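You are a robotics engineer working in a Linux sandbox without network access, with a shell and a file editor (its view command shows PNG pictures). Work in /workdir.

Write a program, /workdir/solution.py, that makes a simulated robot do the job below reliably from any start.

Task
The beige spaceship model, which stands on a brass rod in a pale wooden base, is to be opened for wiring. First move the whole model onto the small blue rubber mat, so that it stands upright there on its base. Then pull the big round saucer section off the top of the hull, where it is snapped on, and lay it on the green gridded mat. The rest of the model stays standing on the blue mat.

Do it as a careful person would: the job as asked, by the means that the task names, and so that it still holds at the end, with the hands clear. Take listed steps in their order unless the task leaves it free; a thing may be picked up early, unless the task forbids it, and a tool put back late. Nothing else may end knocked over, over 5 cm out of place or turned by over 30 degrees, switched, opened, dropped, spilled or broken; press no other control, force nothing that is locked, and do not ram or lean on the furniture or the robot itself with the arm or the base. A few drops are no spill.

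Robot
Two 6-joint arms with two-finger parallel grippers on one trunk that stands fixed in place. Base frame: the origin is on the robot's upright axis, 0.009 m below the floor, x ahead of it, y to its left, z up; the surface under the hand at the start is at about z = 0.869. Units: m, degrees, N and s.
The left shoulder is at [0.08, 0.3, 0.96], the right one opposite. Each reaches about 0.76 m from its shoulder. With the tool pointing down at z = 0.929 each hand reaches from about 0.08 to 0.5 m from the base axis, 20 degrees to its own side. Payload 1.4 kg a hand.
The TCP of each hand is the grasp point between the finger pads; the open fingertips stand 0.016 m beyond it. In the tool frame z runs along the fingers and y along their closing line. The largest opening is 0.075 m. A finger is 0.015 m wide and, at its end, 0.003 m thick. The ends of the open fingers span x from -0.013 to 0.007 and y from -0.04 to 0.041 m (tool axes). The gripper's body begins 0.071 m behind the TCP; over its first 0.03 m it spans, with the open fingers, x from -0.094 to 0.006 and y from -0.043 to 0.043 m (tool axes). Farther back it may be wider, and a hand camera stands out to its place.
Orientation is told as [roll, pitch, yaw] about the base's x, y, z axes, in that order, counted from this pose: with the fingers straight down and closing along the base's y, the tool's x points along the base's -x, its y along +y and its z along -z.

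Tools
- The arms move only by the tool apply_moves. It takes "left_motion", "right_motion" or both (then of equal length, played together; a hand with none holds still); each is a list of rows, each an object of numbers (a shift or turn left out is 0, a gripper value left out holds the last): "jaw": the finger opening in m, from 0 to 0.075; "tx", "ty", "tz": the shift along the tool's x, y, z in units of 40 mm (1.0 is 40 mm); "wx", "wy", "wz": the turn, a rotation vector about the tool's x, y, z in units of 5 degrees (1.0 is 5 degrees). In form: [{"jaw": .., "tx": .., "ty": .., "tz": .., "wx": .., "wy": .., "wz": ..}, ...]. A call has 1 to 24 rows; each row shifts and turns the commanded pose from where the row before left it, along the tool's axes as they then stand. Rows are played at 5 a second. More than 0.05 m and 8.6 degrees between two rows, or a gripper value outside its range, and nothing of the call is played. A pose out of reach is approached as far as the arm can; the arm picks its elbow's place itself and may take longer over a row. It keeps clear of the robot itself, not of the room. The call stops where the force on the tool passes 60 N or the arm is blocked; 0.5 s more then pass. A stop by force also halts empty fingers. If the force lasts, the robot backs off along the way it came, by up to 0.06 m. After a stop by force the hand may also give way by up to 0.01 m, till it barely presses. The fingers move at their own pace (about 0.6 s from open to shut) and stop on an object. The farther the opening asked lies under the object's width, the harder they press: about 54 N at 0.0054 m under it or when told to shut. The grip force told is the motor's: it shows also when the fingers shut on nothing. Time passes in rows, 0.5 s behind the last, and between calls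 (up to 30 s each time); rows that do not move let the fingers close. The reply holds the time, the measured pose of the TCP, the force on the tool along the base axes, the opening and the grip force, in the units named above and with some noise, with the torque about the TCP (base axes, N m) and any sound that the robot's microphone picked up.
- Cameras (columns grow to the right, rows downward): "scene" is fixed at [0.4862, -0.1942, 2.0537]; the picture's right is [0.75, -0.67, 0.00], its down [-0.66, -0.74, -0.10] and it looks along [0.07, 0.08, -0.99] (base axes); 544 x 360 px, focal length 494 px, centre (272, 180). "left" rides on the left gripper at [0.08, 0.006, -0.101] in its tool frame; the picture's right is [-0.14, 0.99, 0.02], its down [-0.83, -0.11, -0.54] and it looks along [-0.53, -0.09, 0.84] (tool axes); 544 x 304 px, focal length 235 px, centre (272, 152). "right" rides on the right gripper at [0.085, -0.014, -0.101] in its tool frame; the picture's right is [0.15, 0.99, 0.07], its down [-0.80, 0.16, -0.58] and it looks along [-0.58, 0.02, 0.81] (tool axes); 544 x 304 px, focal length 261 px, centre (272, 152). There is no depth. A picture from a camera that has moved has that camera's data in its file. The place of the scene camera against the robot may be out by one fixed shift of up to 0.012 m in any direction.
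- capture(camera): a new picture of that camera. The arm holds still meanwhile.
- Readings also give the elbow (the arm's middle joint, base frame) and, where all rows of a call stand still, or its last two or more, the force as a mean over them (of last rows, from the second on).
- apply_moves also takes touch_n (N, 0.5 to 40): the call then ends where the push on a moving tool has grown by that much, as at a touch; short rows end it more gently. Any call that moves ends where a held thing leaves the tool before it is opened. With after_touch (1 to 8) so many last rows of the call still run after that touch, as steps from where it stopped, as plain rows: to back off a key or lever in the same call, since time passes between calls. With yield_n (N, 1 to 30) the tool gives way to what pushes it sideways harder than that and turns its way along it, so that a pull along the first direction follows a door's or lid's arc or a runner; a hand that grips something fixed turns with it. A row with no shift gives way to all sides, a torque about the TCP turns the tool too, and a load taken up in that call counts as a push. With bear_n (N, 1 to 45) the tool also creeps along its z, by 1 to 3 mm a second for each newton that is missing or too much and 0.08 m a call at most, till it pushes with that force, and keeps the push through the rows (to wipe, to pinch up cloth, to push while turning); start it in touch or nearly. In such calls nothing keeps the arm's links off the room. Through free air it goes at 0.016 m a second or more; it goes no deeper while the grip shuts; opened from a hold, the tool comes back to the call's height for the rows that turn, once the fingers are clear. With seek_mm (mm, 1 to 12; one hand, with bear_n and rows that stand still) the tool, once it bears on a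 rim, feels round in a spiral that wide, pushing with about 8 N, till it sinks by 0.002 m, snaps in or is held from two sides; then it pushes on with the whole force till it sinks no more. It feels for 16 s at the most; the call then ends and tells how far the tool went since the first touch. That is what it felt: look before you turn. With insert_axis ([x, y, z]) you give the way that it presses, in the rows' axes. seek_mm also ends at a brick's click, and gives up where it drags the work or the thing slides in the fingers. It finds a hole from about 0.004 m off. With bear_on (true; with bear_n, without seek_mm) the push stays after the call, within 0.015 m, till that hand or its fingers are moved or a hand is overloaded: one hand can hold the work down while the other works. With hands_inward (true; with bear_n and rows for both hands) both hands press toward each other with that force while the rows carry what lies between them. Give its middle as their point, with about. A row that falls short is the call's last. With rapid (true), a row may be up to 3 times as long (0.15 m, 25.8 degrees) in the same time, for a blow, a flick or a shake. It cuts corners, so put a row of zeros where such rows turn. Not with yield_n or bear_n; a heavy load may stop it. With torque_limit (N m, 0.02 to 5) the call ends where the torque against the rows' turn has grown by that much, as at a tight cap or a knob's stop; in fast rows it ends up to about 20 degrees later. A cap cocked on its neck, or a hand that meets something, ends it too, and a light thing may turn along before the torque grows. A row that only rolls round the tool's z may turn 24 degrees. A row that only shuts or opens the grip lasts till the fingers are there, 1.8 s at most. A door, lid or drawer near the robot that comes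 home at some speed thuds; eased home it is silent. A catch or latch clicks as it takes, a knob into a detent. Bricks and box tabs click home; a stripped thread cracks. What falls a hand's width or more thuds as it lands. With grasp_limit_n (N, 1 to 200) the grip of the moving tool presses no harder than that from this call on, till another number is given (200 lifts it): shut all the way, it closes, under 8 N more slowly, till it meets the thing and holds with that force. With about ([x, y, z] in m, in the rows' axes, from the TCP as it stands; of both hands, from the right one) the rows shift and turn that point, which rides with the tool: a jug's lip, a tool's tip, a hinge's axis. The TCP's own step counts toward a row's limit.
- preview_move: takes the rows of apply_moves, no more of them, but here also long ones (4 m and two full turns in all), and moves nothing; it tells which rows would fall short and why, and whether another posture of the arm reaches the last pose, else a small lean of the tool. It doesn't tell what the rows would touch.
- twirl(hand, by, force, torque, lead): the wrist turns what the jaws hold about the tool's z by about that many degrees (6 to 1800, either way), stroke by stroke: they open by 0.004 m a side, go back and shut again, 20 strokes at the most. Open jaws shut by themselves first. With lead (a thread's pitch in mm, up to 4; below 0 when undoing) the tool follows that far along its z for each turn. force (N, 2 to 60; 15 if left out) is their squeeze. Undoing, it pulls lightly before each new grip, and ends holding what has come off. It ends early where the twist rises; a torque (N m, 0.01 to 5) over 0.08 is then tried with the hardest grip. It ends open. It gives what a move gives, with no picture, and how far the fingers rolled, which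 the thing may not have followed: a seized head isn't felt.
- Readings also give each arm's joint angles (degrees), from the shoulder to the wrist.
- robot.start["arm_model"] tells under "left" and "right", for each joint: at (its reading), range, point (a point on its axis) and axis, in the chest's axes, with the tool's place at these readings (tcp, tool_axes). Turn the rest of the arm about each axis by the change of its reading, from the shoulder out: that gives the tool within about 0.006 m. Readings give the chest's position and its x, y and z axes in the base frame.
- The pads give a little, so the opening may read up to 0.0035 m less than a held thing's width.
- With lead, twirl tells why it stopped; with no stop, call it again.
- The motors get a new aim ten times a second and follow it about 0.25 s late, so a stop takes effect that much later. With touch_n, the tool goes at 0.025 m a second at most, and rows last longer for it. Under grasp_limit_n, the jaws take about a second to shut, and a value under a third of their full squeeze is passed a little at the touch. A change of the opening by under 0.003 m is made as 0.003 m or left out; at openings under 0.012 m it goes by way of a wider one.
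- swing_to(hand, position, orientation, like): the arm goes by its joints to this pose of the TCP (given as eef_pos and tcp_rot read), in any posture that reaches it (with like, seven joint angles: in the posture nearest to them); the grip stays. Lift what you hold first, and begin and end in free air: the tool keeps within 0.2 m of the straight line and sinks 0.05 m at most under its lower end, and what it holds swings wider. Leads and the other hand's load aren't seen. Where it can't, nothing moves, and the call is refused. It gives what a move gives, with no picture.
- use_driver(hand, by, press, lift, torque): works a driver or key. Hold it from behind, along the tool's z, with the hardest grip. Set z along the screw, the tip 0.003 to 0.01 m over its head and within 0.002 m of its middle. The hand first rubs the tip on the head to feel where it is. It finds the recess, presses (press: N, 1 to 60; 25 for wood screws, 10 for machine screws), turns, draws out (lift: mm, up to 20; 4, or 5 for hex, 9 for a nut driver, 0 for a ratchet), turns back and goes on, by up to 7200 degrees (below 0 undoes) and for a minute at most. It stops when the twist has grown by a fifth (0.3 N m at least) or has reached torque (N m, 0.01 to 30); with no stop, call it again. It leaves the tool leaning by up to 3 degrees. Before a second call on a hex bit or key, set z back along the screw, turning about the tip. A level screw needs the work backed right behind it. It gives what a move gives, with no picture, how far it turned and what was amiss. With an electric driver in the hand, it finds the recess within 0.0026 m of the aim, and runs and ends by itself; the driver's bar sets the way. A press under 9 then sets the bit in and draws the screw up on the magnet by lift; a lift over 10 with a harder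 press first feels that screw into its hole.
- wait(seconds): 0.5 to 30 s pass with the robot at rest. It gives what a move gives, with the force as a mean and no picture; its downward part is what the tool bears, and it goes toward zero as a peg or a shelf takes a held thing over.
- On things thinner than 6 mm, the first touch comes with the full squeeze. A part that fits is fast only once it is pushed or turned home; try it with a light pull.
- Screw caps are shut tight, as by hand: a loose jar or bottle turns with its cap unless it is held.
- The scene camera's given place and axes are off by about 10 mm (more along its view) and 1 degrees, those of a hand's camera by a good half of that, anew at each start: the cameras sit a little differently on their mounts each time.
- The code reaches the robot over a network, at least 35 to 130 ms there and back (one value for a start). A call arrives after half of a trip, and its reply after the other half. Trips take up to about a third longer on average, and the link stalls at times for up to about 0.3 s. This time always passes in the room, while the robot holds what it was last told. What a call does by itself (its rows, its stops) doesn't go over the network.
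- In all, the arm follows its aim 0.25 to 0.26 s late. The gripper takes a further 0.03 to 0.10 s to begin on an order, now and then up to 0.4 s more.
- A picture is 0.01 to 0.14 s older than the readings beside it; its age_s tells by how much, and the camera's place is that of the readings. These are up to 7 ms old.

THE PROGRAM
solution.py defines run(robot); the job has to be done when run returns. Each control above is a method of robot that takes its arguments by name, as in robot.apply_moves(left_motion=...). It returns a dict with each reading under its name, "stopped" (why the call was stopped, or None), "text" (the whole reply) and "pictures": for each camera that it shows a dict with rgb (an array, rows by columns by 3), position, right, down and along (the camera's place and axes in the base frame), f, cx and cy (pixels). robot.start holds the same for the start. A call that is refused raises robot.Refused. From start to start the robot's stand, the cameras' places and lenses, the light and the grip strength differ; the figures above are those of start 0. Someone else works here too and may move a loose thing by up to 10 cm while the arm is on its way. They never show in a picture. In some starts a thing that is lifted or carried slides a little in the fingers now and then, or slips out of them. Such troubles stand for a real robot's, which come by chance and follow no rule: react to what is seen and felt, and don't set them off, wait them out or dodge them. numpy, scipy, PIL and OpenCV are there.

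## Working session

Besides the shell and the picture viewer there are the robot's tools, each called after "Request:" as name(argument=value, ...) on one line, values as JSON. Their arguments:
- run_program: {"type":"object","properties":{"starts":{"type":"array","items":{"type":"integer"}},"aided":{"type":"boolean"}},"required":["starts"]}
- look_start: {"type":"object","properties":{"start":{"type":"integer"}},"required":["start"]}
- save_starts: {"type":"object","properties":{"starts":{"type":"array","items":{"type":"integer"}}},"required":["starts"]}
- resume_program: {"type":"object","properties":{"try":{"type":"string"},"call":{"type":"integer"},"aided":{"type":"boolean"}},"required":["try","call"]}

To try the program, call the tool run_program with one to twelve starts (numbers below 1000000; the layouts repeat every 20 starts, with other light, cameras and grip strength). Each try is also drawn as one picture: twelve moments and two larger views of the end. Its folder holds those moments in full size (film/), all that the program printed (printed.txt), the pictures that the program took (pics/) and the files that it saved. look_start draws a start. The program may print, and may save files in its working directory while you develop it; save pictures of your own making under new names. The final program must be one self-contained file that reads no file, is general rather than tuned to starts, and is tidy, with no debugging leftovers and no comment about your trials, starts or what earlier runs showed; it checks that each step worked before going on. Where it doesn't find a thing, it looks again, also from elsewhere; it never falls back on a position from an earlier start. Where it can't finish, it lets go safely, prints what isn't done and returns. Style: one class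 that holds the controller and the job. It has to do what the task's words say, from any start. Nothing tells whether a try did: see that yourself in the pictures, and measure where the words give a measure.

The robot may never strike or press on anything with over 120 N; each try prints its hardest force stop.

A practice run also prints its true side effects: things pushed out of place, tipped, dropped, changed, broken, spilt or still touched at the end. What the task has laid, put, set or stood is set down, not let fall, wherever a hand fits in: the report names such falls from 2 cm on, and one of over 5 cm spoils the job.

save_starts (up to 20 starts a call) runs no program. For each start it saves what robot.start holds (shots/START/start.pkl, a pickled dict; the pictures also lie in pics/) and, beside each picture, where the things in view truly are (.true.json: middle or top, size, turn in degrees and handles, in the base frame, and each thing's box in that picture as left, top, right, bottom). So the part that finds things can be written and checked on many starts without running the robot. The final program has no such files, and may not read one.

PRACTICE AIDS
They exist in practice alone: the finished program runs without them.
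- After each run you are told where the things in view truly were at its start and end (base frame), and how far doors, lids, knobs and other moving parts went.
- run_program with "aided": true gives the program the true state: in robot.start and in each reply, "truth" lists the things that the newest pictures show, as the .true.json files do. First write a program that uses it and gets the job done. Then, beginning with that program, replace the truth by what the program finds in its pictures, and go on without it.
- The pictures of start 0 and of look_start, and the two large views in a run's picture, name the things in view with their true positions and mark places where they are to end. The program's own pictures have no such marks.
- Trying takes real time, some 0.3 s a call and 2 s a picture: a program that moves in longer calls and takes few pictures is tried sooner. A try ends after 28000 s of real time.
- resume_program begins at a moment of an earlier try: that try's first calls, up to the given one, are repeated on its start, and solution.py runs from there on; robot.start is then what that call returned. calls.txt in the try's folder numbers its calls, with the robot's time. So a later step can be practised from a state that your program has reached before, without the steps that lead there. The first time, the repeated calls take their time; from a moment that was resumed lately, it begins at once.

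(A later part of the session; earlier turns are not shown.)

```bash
    return SimpleNamespace(points=points[keep], pixels=pixels[keep], normal=np.c_[np.cos(angle), np.sin(angle)],
                           grain=np.c_[np.cos(2 * angle), np.sin(2 * angle)])


def match(view, edge, reach):
    """For each outline point, the distance to a like edge in the picture, and the belief in it."""
    offsets = np.arange(-np.ceil(2.5 * reach) - 1, np.ceil(2.5 * reach) + 1.1, 0.5)
    across = edge.pixels[:, None] + offsets[:, None] * edge.normal[:, None]
    likeness = np.maximum((sample(view.grain, across) * edge.grain[:, None]).sum(2), 0)
    likeness *= sample(view.free, across, cv2.INTER_NEAREST)
    contrast = sample(view.contrast, across, cv2.INTER_CUBIC)
    peak = (contrast[:, 1:-1] >= contrast[:, 2:]) & (contrast[:, 1:-1] > contrast[:, :-2])
    weight = (likeness ** 3 * np.sqrt(np.clip(contrast, 0, 6)))[:, 1:-1] * peak
    weight *= np.exp(-0.5 * (offsets[1:-1] / reach) ** 2)
    total = weight.sum(1)
    return weight @ offsets[1:-1] / (total + 1e-9), total / (total + 0.15)


def soft_edges(view, blur):
    return cv2.GaussianBlur(view.grain * view.free[..., None], (0, 0), blur)


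def agreement(view, field, edge, steps, pivot):
    """How well an outline lies on the picture's edges after each of many displacements."""
    every = 1 + len(edge.points) // 220
    levers = (edge.points[::every] - pivot).T.astype(np.float32)
    turns = (view.axes.T @ Rotation.from_rotvec(steps[:, 3:]).as_matrix()).astype(np.float32)
    local = turns @ levers + ((pivot + steps[:, :3] - view.eye) @ view.axes).astype(np.float32)[..., None]
    pixels = (view.f * local[:, :2] / np.maximum(local[:, 2:], 0.005)).transpose(0, 2, 1) + view.centre
    found = sample(field, pixels).reshape(len(steps), -1)
    return found @ edge.grain[::every].astype(np.float32).ravel() / levers.shape[1]


def refine(view, shape, T, guess, pivot, spread):
    """Draw a pose onto the edges near it. Gives it with the numbers of matched and of visible points."""
    for reach in (3, 2, 2, 1.4, 1.4, 1, 1, 1, 1):
        edge = outline(view, shape, T, 3)
        if len(edge.points) < 10:
            return T, 0.0, 1
        gap, belief = match(view, edge, reach)
        slope = np.stack([((project(view, edge.points + 1e-4 * axis) - edge.pixels) * edge.normal).sum(1)
                          for axis in np.eye(3)], 1) * 1e4
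        J = np.c_[slope, np.cross(edge.points - pivot, slope)] * spread
        drift = difference(pose(pivot), T @ np.linalg.inv(guess) @ pose(pivot)) / spread
        W = J.T * belief / (2 * reach ** 2)
        T = displaced(T, spread * np.linalg.solve(W @ J + np.eye(6), W @ gap - drift), pivot)
    return T, belief.sum(), int(sample(view.free, edge.pixels[None], cv2.INTER_NEAREST).sum())


def fit(view, shape, guess, pivot, shift, swing):
    """The best pose near a guess that may be out by shift, and by swing about the pivot.

    Gives the pose and the share of its visible outline that the picture bears out.
    """
    spread = np.r_[np.ones(3) * shift, np.ones(3) * np.radians(swing)]
    edge = outline(view, shape, guess, 6)
    if len(edge.points) < 15:
        return guess, 0.0
    random = np.random.default_rng(0)
    draws = random.normal(size=(12000, 6))
    for blur, keep, scatter in ((3.5, 120, 0.25), (2.2, 80, 0.12), (1.2, 300, 0)):
        score = agreement(view, soft_edges(view, blur), edge, draws * spread, pivot)
        draws = draws[np.argsort(0.003 * (draws ** 2).sum(1) - score)[:keep]]
        if scatter:
            draws = np.vstack([draws, np.repeat(draws, 50, 0) + scatter * random.normal(size=(50 * keep, 6))])
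    results = [refine(view, shape, guess, guess, pivot, spread)]
    while len(draws) and len(results) < 7:
        results.append(refine(view, shape, displaced(guess, draws[0] * spread, pivot), guess, pivot, spread))
        draws = draws[np.linalg.norm(draws - draws[0], axis=1) > 0.8]
    T, matched, visible = max(results, key=lambda result: result[1] - 0.25 * result[2])
    return T, matched / max(visible, 120)


def search(view, shape, height, headings, tilt):
    """Look for a shape all over the bench. Gives what fit gives."""
    field, tile = soft_edges(view, 3), 0.2
    offsets = np.linspace(-tile / 2, tile / 2, 19)
    steps = np.c_[box(offsets, offsets, (0,)), np.zeros((len(offsets) ** 2, 3))]
    found = []
    for x, y in product(*(np.arange(low + tile / 2, high, tile) for low, high in BENCH_AREA)):
        here = []
        for azimuth in headings:
            T = pose((x, y, height)) @ turn("z", azimuth)
            edge = outline(view, shape, T, 12)
            if len(edge.points) > 25:
                score = agreement(view, field, edge, steps, T[:3, 3]) * np.sqrt(len(edge.points))
                here.append((score.max(), pose(steps[score.argmax(), :3]) @ T))
        found += sorted(here, key=lambda item: -item[0])[:3]
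    best = sorted(found, key=lambda item: -item[0])[:6]
    return max((fit(view, shape, T, apply(T, shape.corners.mean(0)), 0.014, (tilt, tilt, 5)) for _, T in best),
               key=lambda result: result[1], default=(None, 0.0))


def find_mat(view, colour, height, known):
    """A mat's place, heading and scale from the pixels of its colour; None where it isn't seen.

    Masked pixels count neither way, so a known mat is kept as long as nothing speaks against it.
    """
    red, green, blue = (cv2.GaussianBlur(view.rgb, (0, 0), 0.7) + 0.02).transpose(2, 0, 1)
    coloured = (blue > 1.25 * red) & (blue > green) if colour == "blue" else (green > 1.17 * red) & (green > blue)
    cell, corner = 0.004, np.array([low for low, _ in BENCH_AREA])
    x, y = np.meshgrid(*(np.arange(low, high, cell) for low, high in BENCH_AREA))
    votes = sample((2 * coloured.astype(np.float32) - 1) * view.free,
                   project(view, np.dstack([x, y, np.full(x.shape, height)])))
    size = np.array(MAT_SIZES[colour][:2])

    def cover(mat, x, y):
        c, s = np.cos(np.radians(mat[2])), np.sin(np.radians(mat[2]))
        u, v = c * (x - mat[0]) + s * (y - mat[1]), c * (y - mat[1]) - s * (x - mat[0])
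        return np.prod([np.clip((half - np.abs(w)) / cell + 0.5, 0, 1)
                        for half, w in zip(mat[3] * size / 2, (u, v))], axis=0) * cell ** 2 / size.prod()

    def score(mat):
        return float((cover(mat, x, y) * votes).sum())

    scale = 1.0 if known is None else known[3]
    patch = np.meshgrid(*[np.arange(-50, 51) * cell] * 2)
    places = []
    for angle in range(0, 180, 6):
        _, value, _, at = cv2.minMaxLoc(cv2.filter2D(votes, -1, cover((0, 0, angle, scale), *patch),
                                                     borderType=cv2.BORDER_CONSTANT)
                                        - cv2.filter2D(np.maximum(votes, 0), -1,
                                                       cover((0, 0, angle, 1.5 * scale), *patch)
                                                       - cover((0, 0, angle, 1.15 * scale), *patch)))
        places.append((value, np.r_[corner + cell * np.array(at), angle, scale]))
    start = max(places, key=lambda item: item[0])[1]
    unit = np.array([0.01, 0.01, 4, 0.05 if known is None else 0.0])
    mat = start + unit * minimize(lambda d: 0.001 * d @ d - score(start + unit * d), np.zeros(4),
                                  method="Powell", options={"xtol": 0.02, "ftol": 1e-3}).x
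    if known is not None and score(mat) < score(known) + 0.03 and score(known) > -0.03:
        return known
    return mat if score(mat) > (0.5 if known is None else 0.05) else None


def mat_pose(mat, height):
    return pose((mat[0], mat[1], height)) @ turn("z", mat[2])


# ---------------------------------------------------------------- arms

def arm_of(model, chest):
    """An arm's kinematics, and the state of its control.

    aim: the joint angles wanted; command: those told to the soft joints, which also hold the
    bias (steady error) and the give under load (the upward force that the tool is to exert).
    """
    at = np.array(model["at"])[JOINTS]
    axes = np.array(model["axis"])[JOINTS] @ chest[:3, :3].T
    tool = Rotation.from_matrix(np.transpose(model["tool_axes"])).as_matrix()
    return SimpleNamespace(at=at, limits=np.array(model["range"])[JOINTS].T,
                           points=apply(chest, np.array(model["point"])[JOINTS]),
                           axes=axes / np.linalg.norm(axes, axis=1)[:, None],
                           tool=chest @ pose(model["tcp"], tool),
                           aim=at, command=at, bias=np.zeros(6), load=0.0, camera=None)


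def chain(arm, q):
    """The tool's pose, and a point on each joint's axis and the axis itself."""
    T, points, axes = np.eye(4), [], []
    turns = Rotation.from_rotvec(arm.axes * np.radians(q - arm.at)[:, None]).as_matrix()
    for point, axis, R in zip(arm.points, arm.axes, turns):
        points.append(apply(T, point))
        axes.append(T[:3, :3] @ axis)
        T = T @ pose(point - R @ point, R)
    return T @ arm.tool, np.array(points), np.array(axes)


def forward(arm, q):
    return chain(arm, q)[0]


def inverse(arm, T, q=None):
    """The joint angles for a tool pose, nearest to q; None where it is out of reach."""
    if q is None:
        wrist = apply(T, (-0.044, 0, -0.166)) - arm.points[0]
        q = np.array([arm.axes[0, 2] * heading(wrist), 10, 110, -20, 90, 0])
    for _ in range(40):
        tool, points, axes = chain(arm, q)
        error = difference(tool, T) * (1, 1, 1, 0.2, 0.2, 0.2)
        if np.linalg.norm(error) < 2e-4:
            return q
        J = np.c_[np.cross(axes, tool[:3, 3] - points), 0.2 * axes].T
        step = np.degrees(J.T @ np.linalg.solve(J @ J.T + 3e-5 * np.eye(6), error))
        q = np.clip(q + step * min(1, 25 / np.abs(step).max()), *arm.limits)
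    return None


def easy(arm, q):
    """Whether a posture leaves room for corrections and for the joints' give."""
    return q is not None and bool(np.all((q > arm.limits[0] + (40, 25, 34, 14, 16, 5))
                                         & (q < arm.limits[1] - (60, 10, 4, 6, 16, 5))))


def give(arm, q, load):
    """The lead that the joints' command needs for the tool to press upward with that force."""
    tool, points, axes = chain(arm, q)
    return np.degrees(np.cross(axes, tool[:3, 3] - points)[:, 2] * load / (80, 80, 80, 10, 10, 10))


def balls(arm, q):
    """Balls (x, y, z, radius) that fill the hand and the links."""
    tool, points, axes = chain(arm, q)
    wrist = apply(tool, (-0.044, 0, -0.166))
    motor = wrist + 0.062 * axes[4] * np.sign((points[4] - wrist) @ axes[4])
    links = np.vstack([np.linspace(points[1], points[2], 5)[1:], np.linspace(points[2], points[3], 6)[1:], motor])
    return np.vstack([np.c_[apply(tool, HAND_BALLS[:, :3]), HAND_BALLS[:, 3]],
                      np.c_[links, np.full(len(links), 0.037)]])


def clearance(own, obstacles, others=None):
    """The least gap between an arm's balls and convex obstacles or another arm's balls."""
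    gaps = [((own[:, :3] @ faces[:, :3].T + faces[:, 3]).max(1) - own[:, 3]).min() for faces in obstacles]
    if others is not None:
        gaps.append((np.linalg.norm(own[:, None, :3] - others[:, :3], axis=2) - own[:, 3:] - others[:, 3]).min())
    return min(gaps, default=1.0)


def paced(arm, path, speed, least):
    """One posture a row along a joint path, at speed (m a row), easing in and out."""
    poses = [forward(arm, q) for q in path]
    costs = [max(*(apart(a, b) / (speed, min(7, 300 * speed))), np.abs(p - q).max() / 8, 1e-6)
             for a, b, p, q in zip(poses, poses[1:], path, path[1:])]
    marks = np.r_[0, np.cumsum(costs)]
    count = max(least, int(np.ceil(marks[-1])) + (2 if marks[-1] > 1 else 0))
    paces = np.minimum(np.minimum(np.arange(count) + 1, count - np.arange(count)), 3)
    at = marks[-1] * np.cumsum(paces) / paces.sum()
    return np.transpose([np.interp(at, marks, angles) for angles in np.transpose(path)])


def row_between(A, B):
    step = difference(np.eye(4), np.linalg.inv(A) @ B)
    return dict(zip(("tx", "ty", "tz", "wx", "wy", "wz"),
                    map(float, np.r_[step[:3] / 0.04, np.degrees(step[3:]) / 5])))


class ModelOpener:
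    """The controller and the job. A RuntimeError tells of a step that cannot be done."""

    def __init__(self, robot):
        self.robot = robot
        self.reading = robot.start
        chest = pose(self.reading["chest position"], np.transpose(self.reading["chest axes"]))
        self.arms = {side: arm_of(self.reading["arm_model"][side], chest) for side in SIDES}
        self.scene_fix = np.eye(4)  # corrects the scene camera's given pose
        self.bench = BENCH_GUESS
        self.model = None           # the model's pose, and its shape with or without the saucer
        self.shape = WHOLE
        self.saucer = None          # the saucer's pose where it lies by itself
        self.mats = {"blue": None, "green": None}
        self.held = {}              # "rod" or "saucer", for each hand that is shut on one

    # ------------------------------------------------------------ moving

    def tool(self, side):
        axes = Rotation.from_euler("xyz", self.reading[side + "_tcp_rot"], degrees=True).as_matrix()
        return pose(self.reading[side + "_eef_pos"], axes @ np.diag([-1.0, 1, -1]))

    def joints(self, side):
        read = np.array(self.reading[side + "_joint angles"])[JOINTS]
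        exact = inverse(self.arms[side], self.tool(side), read)
        return read if exact is None else exact

    def aimed(self, side):
        return forward(self.arms[side], self.arms[side].aim)

    def follow(self, side, path, speed, load=None):
        """Lead the arm through postures while its load changes evenly. False where it was stopped."""
        arm = self.arms[side]
        load = arm.load if load is None else load
        aims = paced(arm, [arm.aim, *path], speed, 1 + int(2 * abs(load - arm.load)))
        loads = np.linspace(arm.load, load, len(aims) + 1)[1:]
        rows = []
        for aim, weight in zip(aims, loads):
            command = np.clip(aim + arm.bias + give(arm, aim, weight), arm.limits[0] + 1, arm.limits[1] - 1)
            parts = 1 + int(max(apart(forward(arm, arm.command), forward(arm, command)) / (0.047, 8.2)))
            poses = [forward(arm, q) for q in np.linspace(arm.command, command, parts + 1)]
            rows += map(row_between, poses, poses[1:])
            arm.aim, arm.command, arm.load = aim, command, weight
        rows.append({"tx": 0.0})
        for first in range(0, len(rows), 24):
            self.reading = self.robot.apply_moves(**{side + "_motion": rows[first:first + 24]})
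            if self.reading["stopped"] or "out of reach" in self.reading["text"]:
                self.resume(side)
                return False
        return True

    def resume(self, side):
        """Take up control from where the arm has come to rest."""
        arm = self.arms[side]
        if not self.gripping(side):
            arm.load = 0.0
        arm.aim, arm.bias = self.joints(side), np.zeros(6)
        arm.command = arm.aim + give(arm, arm.aim, arm.load)

    def move(self, side, target, speed=0.02, load=None):
        """Move the tool in a straight line. False where it does not get all the way."""
        arm, start = self.arms[side], self.aimed(side)
        count = 1 + int(max(apart(start, target) / (0.01, 3)))
        path = [arm.aim]
        for share in np.arange(1, count + 1) / count:
            q = inverse(arm, between(start, target, share), path[-1])
            if q is None:
                break
            path.append(q)
        return self.follow(side, path, speed, load) and len(path) > count

    def bear(self, side, load):
        return self.follow(side, [self.arms[side].aim], 0.02, load)

    def settle(self, side, within=0.002):
        """Trim the command till the tool is where it is wanted."""
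        arm = self.arms[side]
        for _ in range(2):
            if np.all(apart(self.tool(side), self.aimed(side)) < (within, 1.2)):
                break
            arm.bias = arm.bias + 0.8 * np.clip(arm.aim - self.joints(side), -4, 4)
            if not self.follow(side, [arm.aim], 0.02):
                return False
        return True

    def set_jaw(self, side, opening, force=ROD_GRIP):
        rows = [{"jaw": opening}, {"tx": 0.0}]
        self.reading = self.robot.apply_moves(**{side + "_motion": rows}, grasp_limit_n=force)

    def gripping(self, side):
        return (side in self.held and self.reading[side + "_grasp_force"] > 5
                and 0.004 < self.reading[side + "_grip_width"] < 0.045)

    def obstacles(self):
        """What an arm has to keep off: the bench, the model and a saucer that lies about."""
        found = [np.array([[0, 0, 1, -self.bench]])]
        for shape, T in ((self.shape, self.model), (SAUCER, self.saucer)):
            if T is not None:
                found += obstacle(shape, T)
        return found

    def tucked(self, side):
        """Postures with the hand drawn in toward the shoulder, those turned outward first."""
        arm, outward = self.arms[side], 1 if side == "left" else -1
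        return [np.array([arm.axes[0, 2] * outward * azimuth, *bend, 90, 0])
                for azimuth in (50, 70, 30, 90, 10, -10, -30, -50, -70)
                for bend in ((-45, 145, 10), (-45, 165, -20), (-40, 115, 35))]

    def route(self, side, goal):
        """The shortest of some joint paths to a posture that keeps clear of things, or None."""
        arm, other = self.arms[side], self.arms[OTHER[side]]
        obstacles, others = self.obstacles(), balls(other, other.aim)

        def gap(q):
            return clearance(balls(arm, q), obstacles, others)

        def length(stops):
            return (np.abs(np.diff(stops, axis=0)) * (1, 1, 1, 0.6, 0.5, 0.3)).max(1).sum()

        vias = [np.r_[q[:5], roll] for q in self.tucked(side) for roll in (arm.aim[5], goal[5])]
        near_start, near_goal = (sorted(vias, key=lambda q: length([end, q]))[:10] for end in (arm.aim, goal))
        ways = [[arm.aim, *via, goal] for via in [(), *zip(vias), *product(near_start, near_goal)]]
        for margin in (0.035, 0.012):
            need = min(margin, gap(arm.aim) - 0.002, gap(goal) - 0.002)
            for stops in sorted(ways, key=lambda way: length(way) + 5 * len(way)):
                path = np.vstack([np.linspace(a, b, 2 + int(np.abs(b - a).max() / 3))[1:]
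                                  for a, b in zip(stops, stops[1:])])
                if all(gap(q) >= need for q in path):
                    return path
        return None

    def travel(self, side, goal):
        path = None if goal is None else self.route(side, goal)
        return path is not None and self.follow(side, path, 0.04)

    def park(self, side, also_clear_of=()):
        """Draw an arm in, well away from the model and from other poses that it will take."""
        arm, obstacles = self.arms[side], self.obstacles()[1:]
        for T in [] if self.model is None else [self.model, *also_clear_of]:
            obstacles += obstacle(self.shape, T) + obstacle(WIRE, T)
        places = sorted(self.tucked(side), key=lambda q: -min(clearance(balls(arm, q), obstacles), 0.12))
        return np.abs(places[0] - arm.aim).max() < 1 or any(self.travel(side, q) for q in places[:4])

    # ------------------------------------------------------------ seeing

    def calibrate(self, side):
        """Find where a hand's camera truly sits, from its picture of the open fingers."""
        arm, best = self.arms[side], 0.0
        for _ in range(3):
            picture, tool = self.robot.capture(camera=side)["pictures"][side], self.tool(side)
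            view = view_of(picture, camera_pose(picture))
            seen, share = fit(view, FINGERS, tool, view.eye, 0.005, 0.15)
            if share > best:
                best, arm.camera = share, np.linalg.inv(seen) @ camera_pose(picture)
            if best > SEEN:
                return
            self.follow(side, [arm.aim - (0, 0, 10, 10, 0, 0)], 0.04)
        raise RuntimeError(f"the {side} camera does not show the fingers")

    def look(self, camera):
        """A new view, with the robot's own parts masked."""
        picture = self.robot.capture(camera=camera)["pictures"][camera]
        if camera == "scene":
            view, solids = view_of(picture, self.scene_fix @ camera_pose(picture)), []
        else:
            tool = self.tool(camera)
            view = view_of(picture, tool @ self.arms[camera].camera)
            solids = [apply(tool, solid) for solid in hand_solids(self.reading[camera + "_grip_width"])]
        return without(view, solids)

    def views(self):
        """Ever more views of the bench: from the scene camera, then from the free hands."""
        yield "scene", self.look("scene")
        free = [side for side in SIDES if side not in self.held]
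        for side in free:
            self.park(side)
        yield "scene", self.look("scene")
        for side, azimuth in product(free, (0, -35)):
            arm, outward = self.arms[side], 1 if side == "left" else -1
            if self.travel(side, np.array([arm.axes[0, 2] * outward * azimuth, -25, 105, 60, 90, 0])):
                yield side, self.look(side)

    def register(self, change):
        """Move the scene camera's pose, and with it all that it has shown."""
        self.scene_fix = change @ self.scene_fix
        self.model = change @ self.model
        self.bench += change[2, 3]
        for colour, mat in self.mats.items():
            if mat is not None:
                self.mats[colour] = mat + np.r_[change[:2, 3], 0, 0]

    def see_model(self, camera, view):
        """Find the standing model in a view: near its last place, else anywhere on the bench."""
        first, share = self.model is None, 0.0
        tilt = 3 if camera != "scene" else 0.8 if first else 0.15
        if not first:
            T, share = fit(view, self.shape, self.model, self.model[:3, 3], (0.012, 0.012, 0.004), (tilt, tilt, 3))
        if share < SEEN + 0.1:
            T, share = search(view, self.shape, self.bench, range(0, 360, 8), max(tilt, 0.5))
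        if share < SEEN:
            return False
        self.model = upright(T)
        if first and camera == "scene":
            self.model[2, 3] = self.bench
            self.scene_fix = self.model @ np.linalg.inv(T)
        return True

    def see_mat(self, colour, camera, view):
        """Find a mat in a view, minding what the model, the saucer and the arms hide of it."""
        solids = [apply(T, solid) for shape, T in ((self.shape, self.model), (SAUCER, self.saucer))
                  if T is not None for solid in shape.solids]
        cube = box(*[(-1, 1)] * 3)
        solids += [ball[:3] + (ball[3] + 0.004) * cube
                   for side in SIDES if side != camera for ball in balls(self.arms[side], self.joints(side))]
        mat = find_mat(without(view, solids), colour, self.bench + MAT_SIZES[colour][2], self.mats[colour])
        if mat is not None:
            self.mats[colour] = mat
        return mat is not None

    def see_saucer(self, camera, view):
        """Find the saucer where it lies by itself."""
        share = 0.0
        if self.saucer is not None:
            T, share = fit(view, SAUCER, self.saucer, self.saucer[:3, 3], (0.015, 0.015, 0.006), (6, 6, 8))
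        if share < SEEN + 0.1:
            T, share = search(view, SAUCER, self.bench + 0.028, (0, 11), 6)
        if share >= SEEN:
            self.saucer = T
        return share >= SEEN

    def survey(self):
        """Find the model, the mats and a loose saucer, from elsewhere if need be."""
        wanted = {"the model": self.see_model}
        if self.shape is HULL:
            wanted["the saucer"] = self.see_saucer
        wanted["the blue mat"] = lambda *seen: self.see_mat("blue", *seen)
        wanted["the green mat"] = lambda *seen: self.see_mat("green", *seen)
        for camera, view in self.views():
            wanted = {name: see for name, see in wanted.items() if not see(camera, view)}
            if not wanted:
                return
        raise RuntimeError("no camera shows " + " or ".join(wanted))

    def off_mat(self, colour, point):
        """How far a point is from a mat's middle, along the mat and across it."""
        return np.abs(apply(np.linalg.inv(mat_pose(self.mats[colour], 0)), point)[:2])

    def model_placed(self):
        return (self.model is not None and self.mats["blue"] is not None
                and np.linalg.norm(self.off_mat("blue", apply(self.model, MIDDLE))) < 0.015)

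    def saucer_placed(self):
        return self.saucer is not None and np.all(self.off_mat("green", self.saucer[:3, 3]) < (0.06, 0.035))

    # ------------------------------------------------------------ planning

    def posture(self, side, tool, obstacles, others=None):
        """The posture for a grasp, if the arm can go in and out clear of things; else None."""
        arm, q = self.arms[side], None
        for distance in (0, STANDOFF / 2, STANDOFF, 0):
            q = inverse(arm, backed(tool, distance), q)
            if not easy(arm, q) or clearance(balls(arm, q), obstacles) < 0.006:
                return None
            if clearance(balls(arm, q), [], others) < 0.015:
                return None
        return q

    def plan_lay(self, side):
        """The tool's pose that lays the saucer in the middle of the green mat, or None."""
        arm, other = self.arms[side], self.arms[OTHER[side]]
        middle = np.r_[self.mats["green"][:2], self.bench + 0.058]
        outward = heading(middle - arm.points[1])
        roll = 90 if side == "right" else -90
        for offset in sorted(range(-60, 61, 5), key=abs):
            tool = grasp_at(middle, outward + offset, -0.068, 22, roll)
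            if (self.posture(side, tool, [], balls(other, other.aim)) is not None
                    and easy(arm, inverse(arm, pose(0.1 * UP) @ tool))):
                return tool
        return None

    def plan_pull(self, model):
        """The hand that pulls, its grasp on the rim and the other hand's on the rod, or None."""
        hull, whole = obstacle(HULL, model), obstacle(WHOLE, model)[1:]
        for side, azimuth in product(("right", "left"), (75, 85, 65, 95, 105, 115, 125, 140)):
            sign = 1 if side == "right" else -1
            rim = grasp_at(SEAT, sign * azimuth, -0.072, roll=sign * 90)
            q = self.posture(side, model @ rim, hull)
            if q is None:
                continue
            for angle, height in product((35, 25, 45, 55, 65, 15, 80, -25, -40), (0.16, 0.19, 0.14)):
                rod = grasp_at(rod_at(height), sign * angle, 0.02)
                if self.posture(OTHER[side], model @ rod, whole, balls(self.arms[side], q)) is not None:
                    return side, rim, rod
        return None

    def goal(self, azimuth):
        """The model's pose on the blue mat."""
        top = np.r_[self.mats["blue"][:2], self.bench + MAT_SIZES["blue"][2]]
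        return pose(top) @ turn("z", azimuth) @ pose(-MIDDLE)

    def plan_carry(self):
        """The hand, its grasp on the rod and the model's heading on the mat.

        The base is turned toward the mat's length as far as leaves the saucer within easy reach.
        """
        now = heading(self.model[:, 0])

        def cost(change):
            return max(abs(wrap(now + change + BASE_TURN - self.mats["blue"][2], 180)), 30) + 0.3 * abs(change)

        grasps = [(side, grasp_at(rod_at(0.192), angle, 0.02)) for side in SIDES for angle in range(-175, 180, 10)]
        starts = [self.posture(side, self.model @ rod, obstacle(self.shape, self.model)[1:]) for side, rod in grasps]
        for change in sorted(range(-90, 91, 10), key=cost):
            goal, options = self.goal(now + change), []
            if self.shape is WHOLE and self.plan_pull(goal) is None:
                continue
            for (side, rod), start in zip(grasps, starts):
                end = None if start is None else self.posture(side, goal @ rod, obstacle(self.shape, goal)[1:])
                if end is not None:
                    strain = sum((q[4] - 90) ** 2 + 4 * max(0, 70 - q[2]) ** 2 for q in (start, end))
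                    options.append((strain, side, rod))
            if options:
                return *min(options, key=lambda option: option[0])[1:], now + change
        raise RuntimeError("no hand can carry the model to the blue mat")

    # ------------------------------------------------------------ the steps

    def approach(self, side, grasp):
        """Bring the open fingers round a place on the model, led by the hand's own camera."""
        arm, before = self.arms[side], self.model
        if not self.travel(side, inverse(arm, backed(self.model @ grasp, STANDOFF))):
            return False
        if not self.held and (not self.see_model("scene", self.look("scene"))
                              or np.any(apart(before, self.model) > (0.012, 4))):
            return False
        seen, doubt = self.model, (0.013, 3)
        for distance in (STANDOFF, 0.065, 0, 0, 0, None):
            tool = self.tool(side)
            seen, share = fit(self.look(side), self.shape, seen, tool[:3, 3], *doubt)
            if share < SEEN - 0.06:
                break
            doubt, target = (0.006, 1.2), seen @ grasp
            miss = np.abs(apply(np.linalg.inv(tool), target[:3, 3]))
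            if np.all(miss < np.array([0.005, 0.002, 0.005]) * (2 if distance is None else 1)):
                self.register(pose(target[:3, 3] - (self.model @ grasp)[:3, 3]))
                return True
            if distance is None or not self.move(side, backed(target, distance), 0.012):
                break
            self.settle(side, 0.004 if distance else 0.0015)
        self.withdraw(side)
        return False

    def take(self, side, grasp, what):
        """Grasp the rod or the saucer's rim, and check by the opening that it is held."""
        if not self.approach(side, grasp):
            return False
        self.held[side] = what
        self.set_jaw(side, 0.0, ROD_GRIP if what == "rod" else SAUCER_GRIP)
        if self.gripping(side):
            return True
        self.let_go(side)
        return False

    def withdraw(self, side):
        self.move(side, backed(self.aimed(side), STANDOFF), 0.015)

    def let_go(self, side):
        """Take the strain off a hand, open it and draw it back."""
        if self.arms[side].load:
            self.bear(side, 0.0)
        self.set_jaw(side, OPEN, SAUCER_GRIP)
        self.held.pop(side, None)
        self.settle(side, 0.005)
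        self.withdraw(side)

    def lift(self, side):
        """Take over the model's weight, whatever it is, till it leaves the bench."""
        height = self.tool(side)[2, 3]
        for load in np.arange(5.0, 17.0):
            if not self.bear(side, load) or not self.gripping(side):
                return False
            if self.tool(side)[2, 3] > height + 0.007:
                return self.move(side, pose(CARRY_HEIGHT * UP) @ self.aimed(side), 0.006, load - 1.5)
        return False

    def carry(self, side, azimuth):
        """Carry the model low over the bench, leg by leg, watching it and the mat, and set it down."""
        arm, bias = self.arms[side], self.arms[side].bias
        hold = np.linalg.inv(self.model) @ self.tool(side)
        ground = self.model[2, 3]
        going = self.lift(side)
        for _ in range(12):
            going = going and self.settle(side, 0.004) and self.gripping(side)
            if not going:
                break
            view, tool = self.look("scene"), self.tool(side)
            guess = tool @ np.linalg.inv(hold)
            seen, share = fit(view, self.shape, guess, tool[:3, 3], (0.004, 0.004, 0.012), (1.5, 1.5, 5))
            self.model = seen if share > SEEN else guess
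            slip = difference(guess, self.model)
            if abs(slip[2]) > 0.008 or abs(slip[5]) > np.radians(4):
                hold = np.linalg.inv(displaced(guess, slip * (0, 0, 1, 0, 0, 1), guess[:3, 3])) @ tool
            self.see_mat("blue", "scene", view)
            goal = self.goal(azimuth)
            over = pose((CARRY_HEIGHT - MAT_SIZES["blue"][2]) * UP) @ goal @ hold
            distance, angle = apart(self.aimed(side), over)
            ground = goal[2, 3] if distance < 0.08 else self.bench
            if (distance < 0.003 and angle < 3) or hold[2, 3] > 0.225:
                break
            leg = between(self.aimed(side), over, 1 / np.ceil(distance / 0.11 + 1e-6))
            leg[2, 3] = over[2, 3]
            going = self.move(side, leg, 0.012)
        if self.gripping(side):
            down = self.aimed(side)
            down[2, 3] = ground + hold[2, 3] - 0.002
            self.move(side, down, 0.004)
            arm.bias = bias
        self.model = upright(self.aimed(side) @ np.linalg.inv(hold))
        self.model[2, 3] = ground

    def move_model(self):
        side, rod, azimuth = self.plan_carry()
        self.park(OTHER[side], [between(self.model, self.goal(azimuth), share) for share in (0.5, 1)])
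        if self.take(side, rod, "rod"):
            self.carry(side, azimuth)
            self.let_go(side)

    def pull(self, side):
        """Pull upward ever harder, with the other hand pressing down, till the saucer comes off."""
        holder, start = OTHER[side], self.aimed(side)
        height = self.tool(side)[2, 3]
        for force in np.arange(4.0, MOST_PULL + 1, 1.5):
            if self.arms[holder].load > -force - 1:
                self.bear(holder, -force - 5)
            going = self.bear(side, force)
            if not going or not self.gripping(side) or self.tool(side)[2, 3] > height + 0.02:
                break
        if "pop" in self.reading["text"] or self.tool(side)[2, 3] > height + 0.035:
            self.shape = HULL
            self.move(side, pose(0.05 * UP) @ start, load=SAUCER_WEIGHT)
        else:
            self.bear(side, 0.0)
        self.bear(holder, 0.0)
        return self.shape is HULL and self.gripping(side)

    def lay(self, side, hold):
        """Bring the held saucer over the green mat, lower it till the mat bears it, and let go."""
        self.see_mat("green", "scene", self.look("scene"))
        down = self.plan_lay(side)
        if down is None:
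            raise RuntimeError("the green mat is out of reach")
        start = self.aimed(side)
        high = pose(np.r_[down[:2, 3], min(start[2, 3], down[2, 3] + 0.33)]) @ turn("z", heading(down[:, 2]) - heading(start[:, 2])) @ pose(axes=start[:3, :3])
        going = self.move(side, high, 0.02) and self.move(side, pose(0.06 * UP) @ down, 0.018)
        for _ in range(3):
            if not (going and self.settle(side, 0.004) and self.gripping(side)):
                break
            view, tool = self.look("scene"), self.tool(side)
            guess = tool @ np.linalg.inv(hold)
            seen, share = fit(view, SAUCER, guess, tool[:3, 3], 0.009, (5, 5, 10))
            self.saucer = seen if share > SEEN - 0.06 else guess
            self.see_mat("green", "scene", view)
            miss = np.r_[self.mats["green"][:2] - self.saucer[:2, 3], 0]
            if np.linalg.norm(miss) < 0.008:
                break
            going = self.move(side, pose(miss) @ self.aimed(side), 0.012)
        if self.gripping(side):
            self.move(side, pose(-0.06 * UP) @ self.aimed(side), 0.005, 0.0)
        self.saucer = pose(np.r_[(self.tool(side) @ np.linalg.inv(hold))[:2, 3], self.bench + 0.028])
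        self.set_jaw(side, 0.04, SAUCER_GRIP)
        self.set_jaw(side, 0.062, SAUCER_GRIP)
        self.held.pop(side)
        self.withdraw(side)
        self.move(side, pose(0.08 * UP) @ self.aimed(side))
        self.set_jaw(side, OPEN)

    def open_model(self):
        plan = self.plan_pull(self.model)
        if plan is None:
            raise RuntimeError("the hands cannot reach both the rod and the saucer")
        side, rim, rod = plan
        if not self.travel(side, inverse(self.arms[side], backed(self.model @ rim, STANDOFF))):
            self.park(side)
        if not self.take(OTHER[side], rod, "rod"):
            return
        if self.take(side, rim, "saucer"):
            hold = np.linalg.inv(self.model @ pose(SEAT)) @ self.tool(side)
            if self.pull(side):
                self.lay(side, hold)
            else:
                self.let_go(side)
        self.let_go(OTHER[side])

    def get_ready(self):
        for side in SIDES:
            raised = self.aimed(side)
            raised[2, 3] = max(raised[2, 3], self.bench + 0.1)
            self.move(side, raised, 0.04)
            self.park(side)
            self.calibrate(side)

    def work(self):
        self.get_ready()
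        for _ in range(12):
            self.survey()
            if not self.model_placed():
                self.move_model()
            elif self.shape is WHOLE:
                self.open_model()
            else:
                break

    def run(self):
        try:
            self.work()
        except (RuntimeError, self.robot.Refused) as trouble:
            print("Stopped:", trouble)
        for side in list(self.held):
            self.let_go(side)
        for side in reversed(SIDES):
            self.park(side)
        print(self.model_placed(), self.saucer_placed())


def run(robot):
    ModelOpener(robot).run()
EOF
cat > off.py <<'EOF'
# offline check of the scene perception and the planning on the saved starts
import pickle,json,time,sys,os
from main import *
np.set_printoptions(precision=3,suppress=True,linewidth=200)
class R: pass
for i in map(int,sys.argv[1:]):
    if not os.path.exists(f'shots/{i}/start.pkl'): continue
    r=R();r.start=pickle.load(open(f'shots/{i}/start.pkl','rb'));m=ModelOpener(r)
    tr={o['name']:o for o in json.load(open(f'shots/{i}/pics/000_scene.true.json'))['things']}
    p=r.start['pictures']['scene'];t=time.time()
    ok=m.see_model('scene',view_of(p,camera_pose(p)));t1=time.time()-t
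    v=view_of(p,m.scene_fix@camera_pose(p))
    o=tr['spaceship model'];e=apply(m.model,(-.055,-.006,.1725))-o['centre']
    print(i,ok,'%.1fs'%t1,(e*1000).round(),round(heading(m.model[:,0])-o['yaw'],1),end=' ')
    for c,n in (('blue','silicone soldering mat'),('green','green work mat')):
        if m.see_mat(c,'scene',v):
            a=m.mats[c];print(c,((a[:2]-e[:2]-tr[n]['centre'][:2])*1000).round(),round(wrap(a[2]-tr[n]['yaw'],180)),round(a[3]*MAT_SIZES[c][0]-tr[n]['size'][0],3),end=' ')
        else: print(c,None,end=' ');m.mats[c]=np.r_[tr[n]['centre'][:2]+e[:2],tr[n]['yaw'],1]
    t=time.time();side,rod,az=m.plan_carry();g=m.goal(az);s2,rim,rod2=m.plan_pull(g)
    for s in SIDES: m.arms[s].aim=m.tucked(s)[0]
    lay=m.plan_lay(s2)
    print('\n   ',side,round(heading(rod[:,2])),round(az-heading(m.model[:,0])),inverse(m.arms[side],m.model@rod).round(),inverse(m.arms[side],g@rod).round(),s2,round(heading(rim[:,2])),inverse(m.arms[s2],g@rim).round(),round(heading(rod2[:,2])),rod2[2,3],None if lay is None else inverse(m.arms[s2],lay).round(),'%.1fs'%(time.time()-t))
EOF
OMP_NUM_THREADS=1 python3 off.py $(seq 0 19)
```

```text
0 True 4.2s [-10.  12.  -3.] -0.5 blue [-5.  2.] 0 -0.003 green [-6.  0.] 0 -0.008 
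    right 95 40 [ 15.  51.  58. -19. 101.   0.] [ 32.  23. 104. -37.  78.   0.] right 75 [ 17.   3.  98. -11.  83.  90.] 35 0.16 [-34.  -9. 165. -36.  49.  70.] 0.5s
1 True 4.0s [-8. -9.  6.] -0.1 blue None green [-4. -1.] 0 -0.005 
    left 55 40 [  8.  50.  60. -20.  69.   0.] [  5.  -3. 134. -42. 106.   0.] right 75 [ 46.  40.  46.   4. 106.  90.] 35 0.16 [ 12.   7. 152. -43.  62.  78.] 0.5s
2 True 4.4s [ 6. -8.  9.] -0.3 blue [-3. -2.] 0 -0.01 green [-7.  5.] -1 -0.015 Traceback (most recent call last):
  File "/workdir/off.py", line 19, in <module>
    t=time.time();side,rod,az=m.plan_carry();g=m.goal(az);s2,rim,rod2=m.plan_pull(g)
                              ~~~~~~~~~~~~^^
  File "/workdir/main.py", line 829, in plan_carry
    raise RuntimeError("no hand can carry the model to the blue mat")
RuntimeError: no hand can carry the model to the blue mat
```

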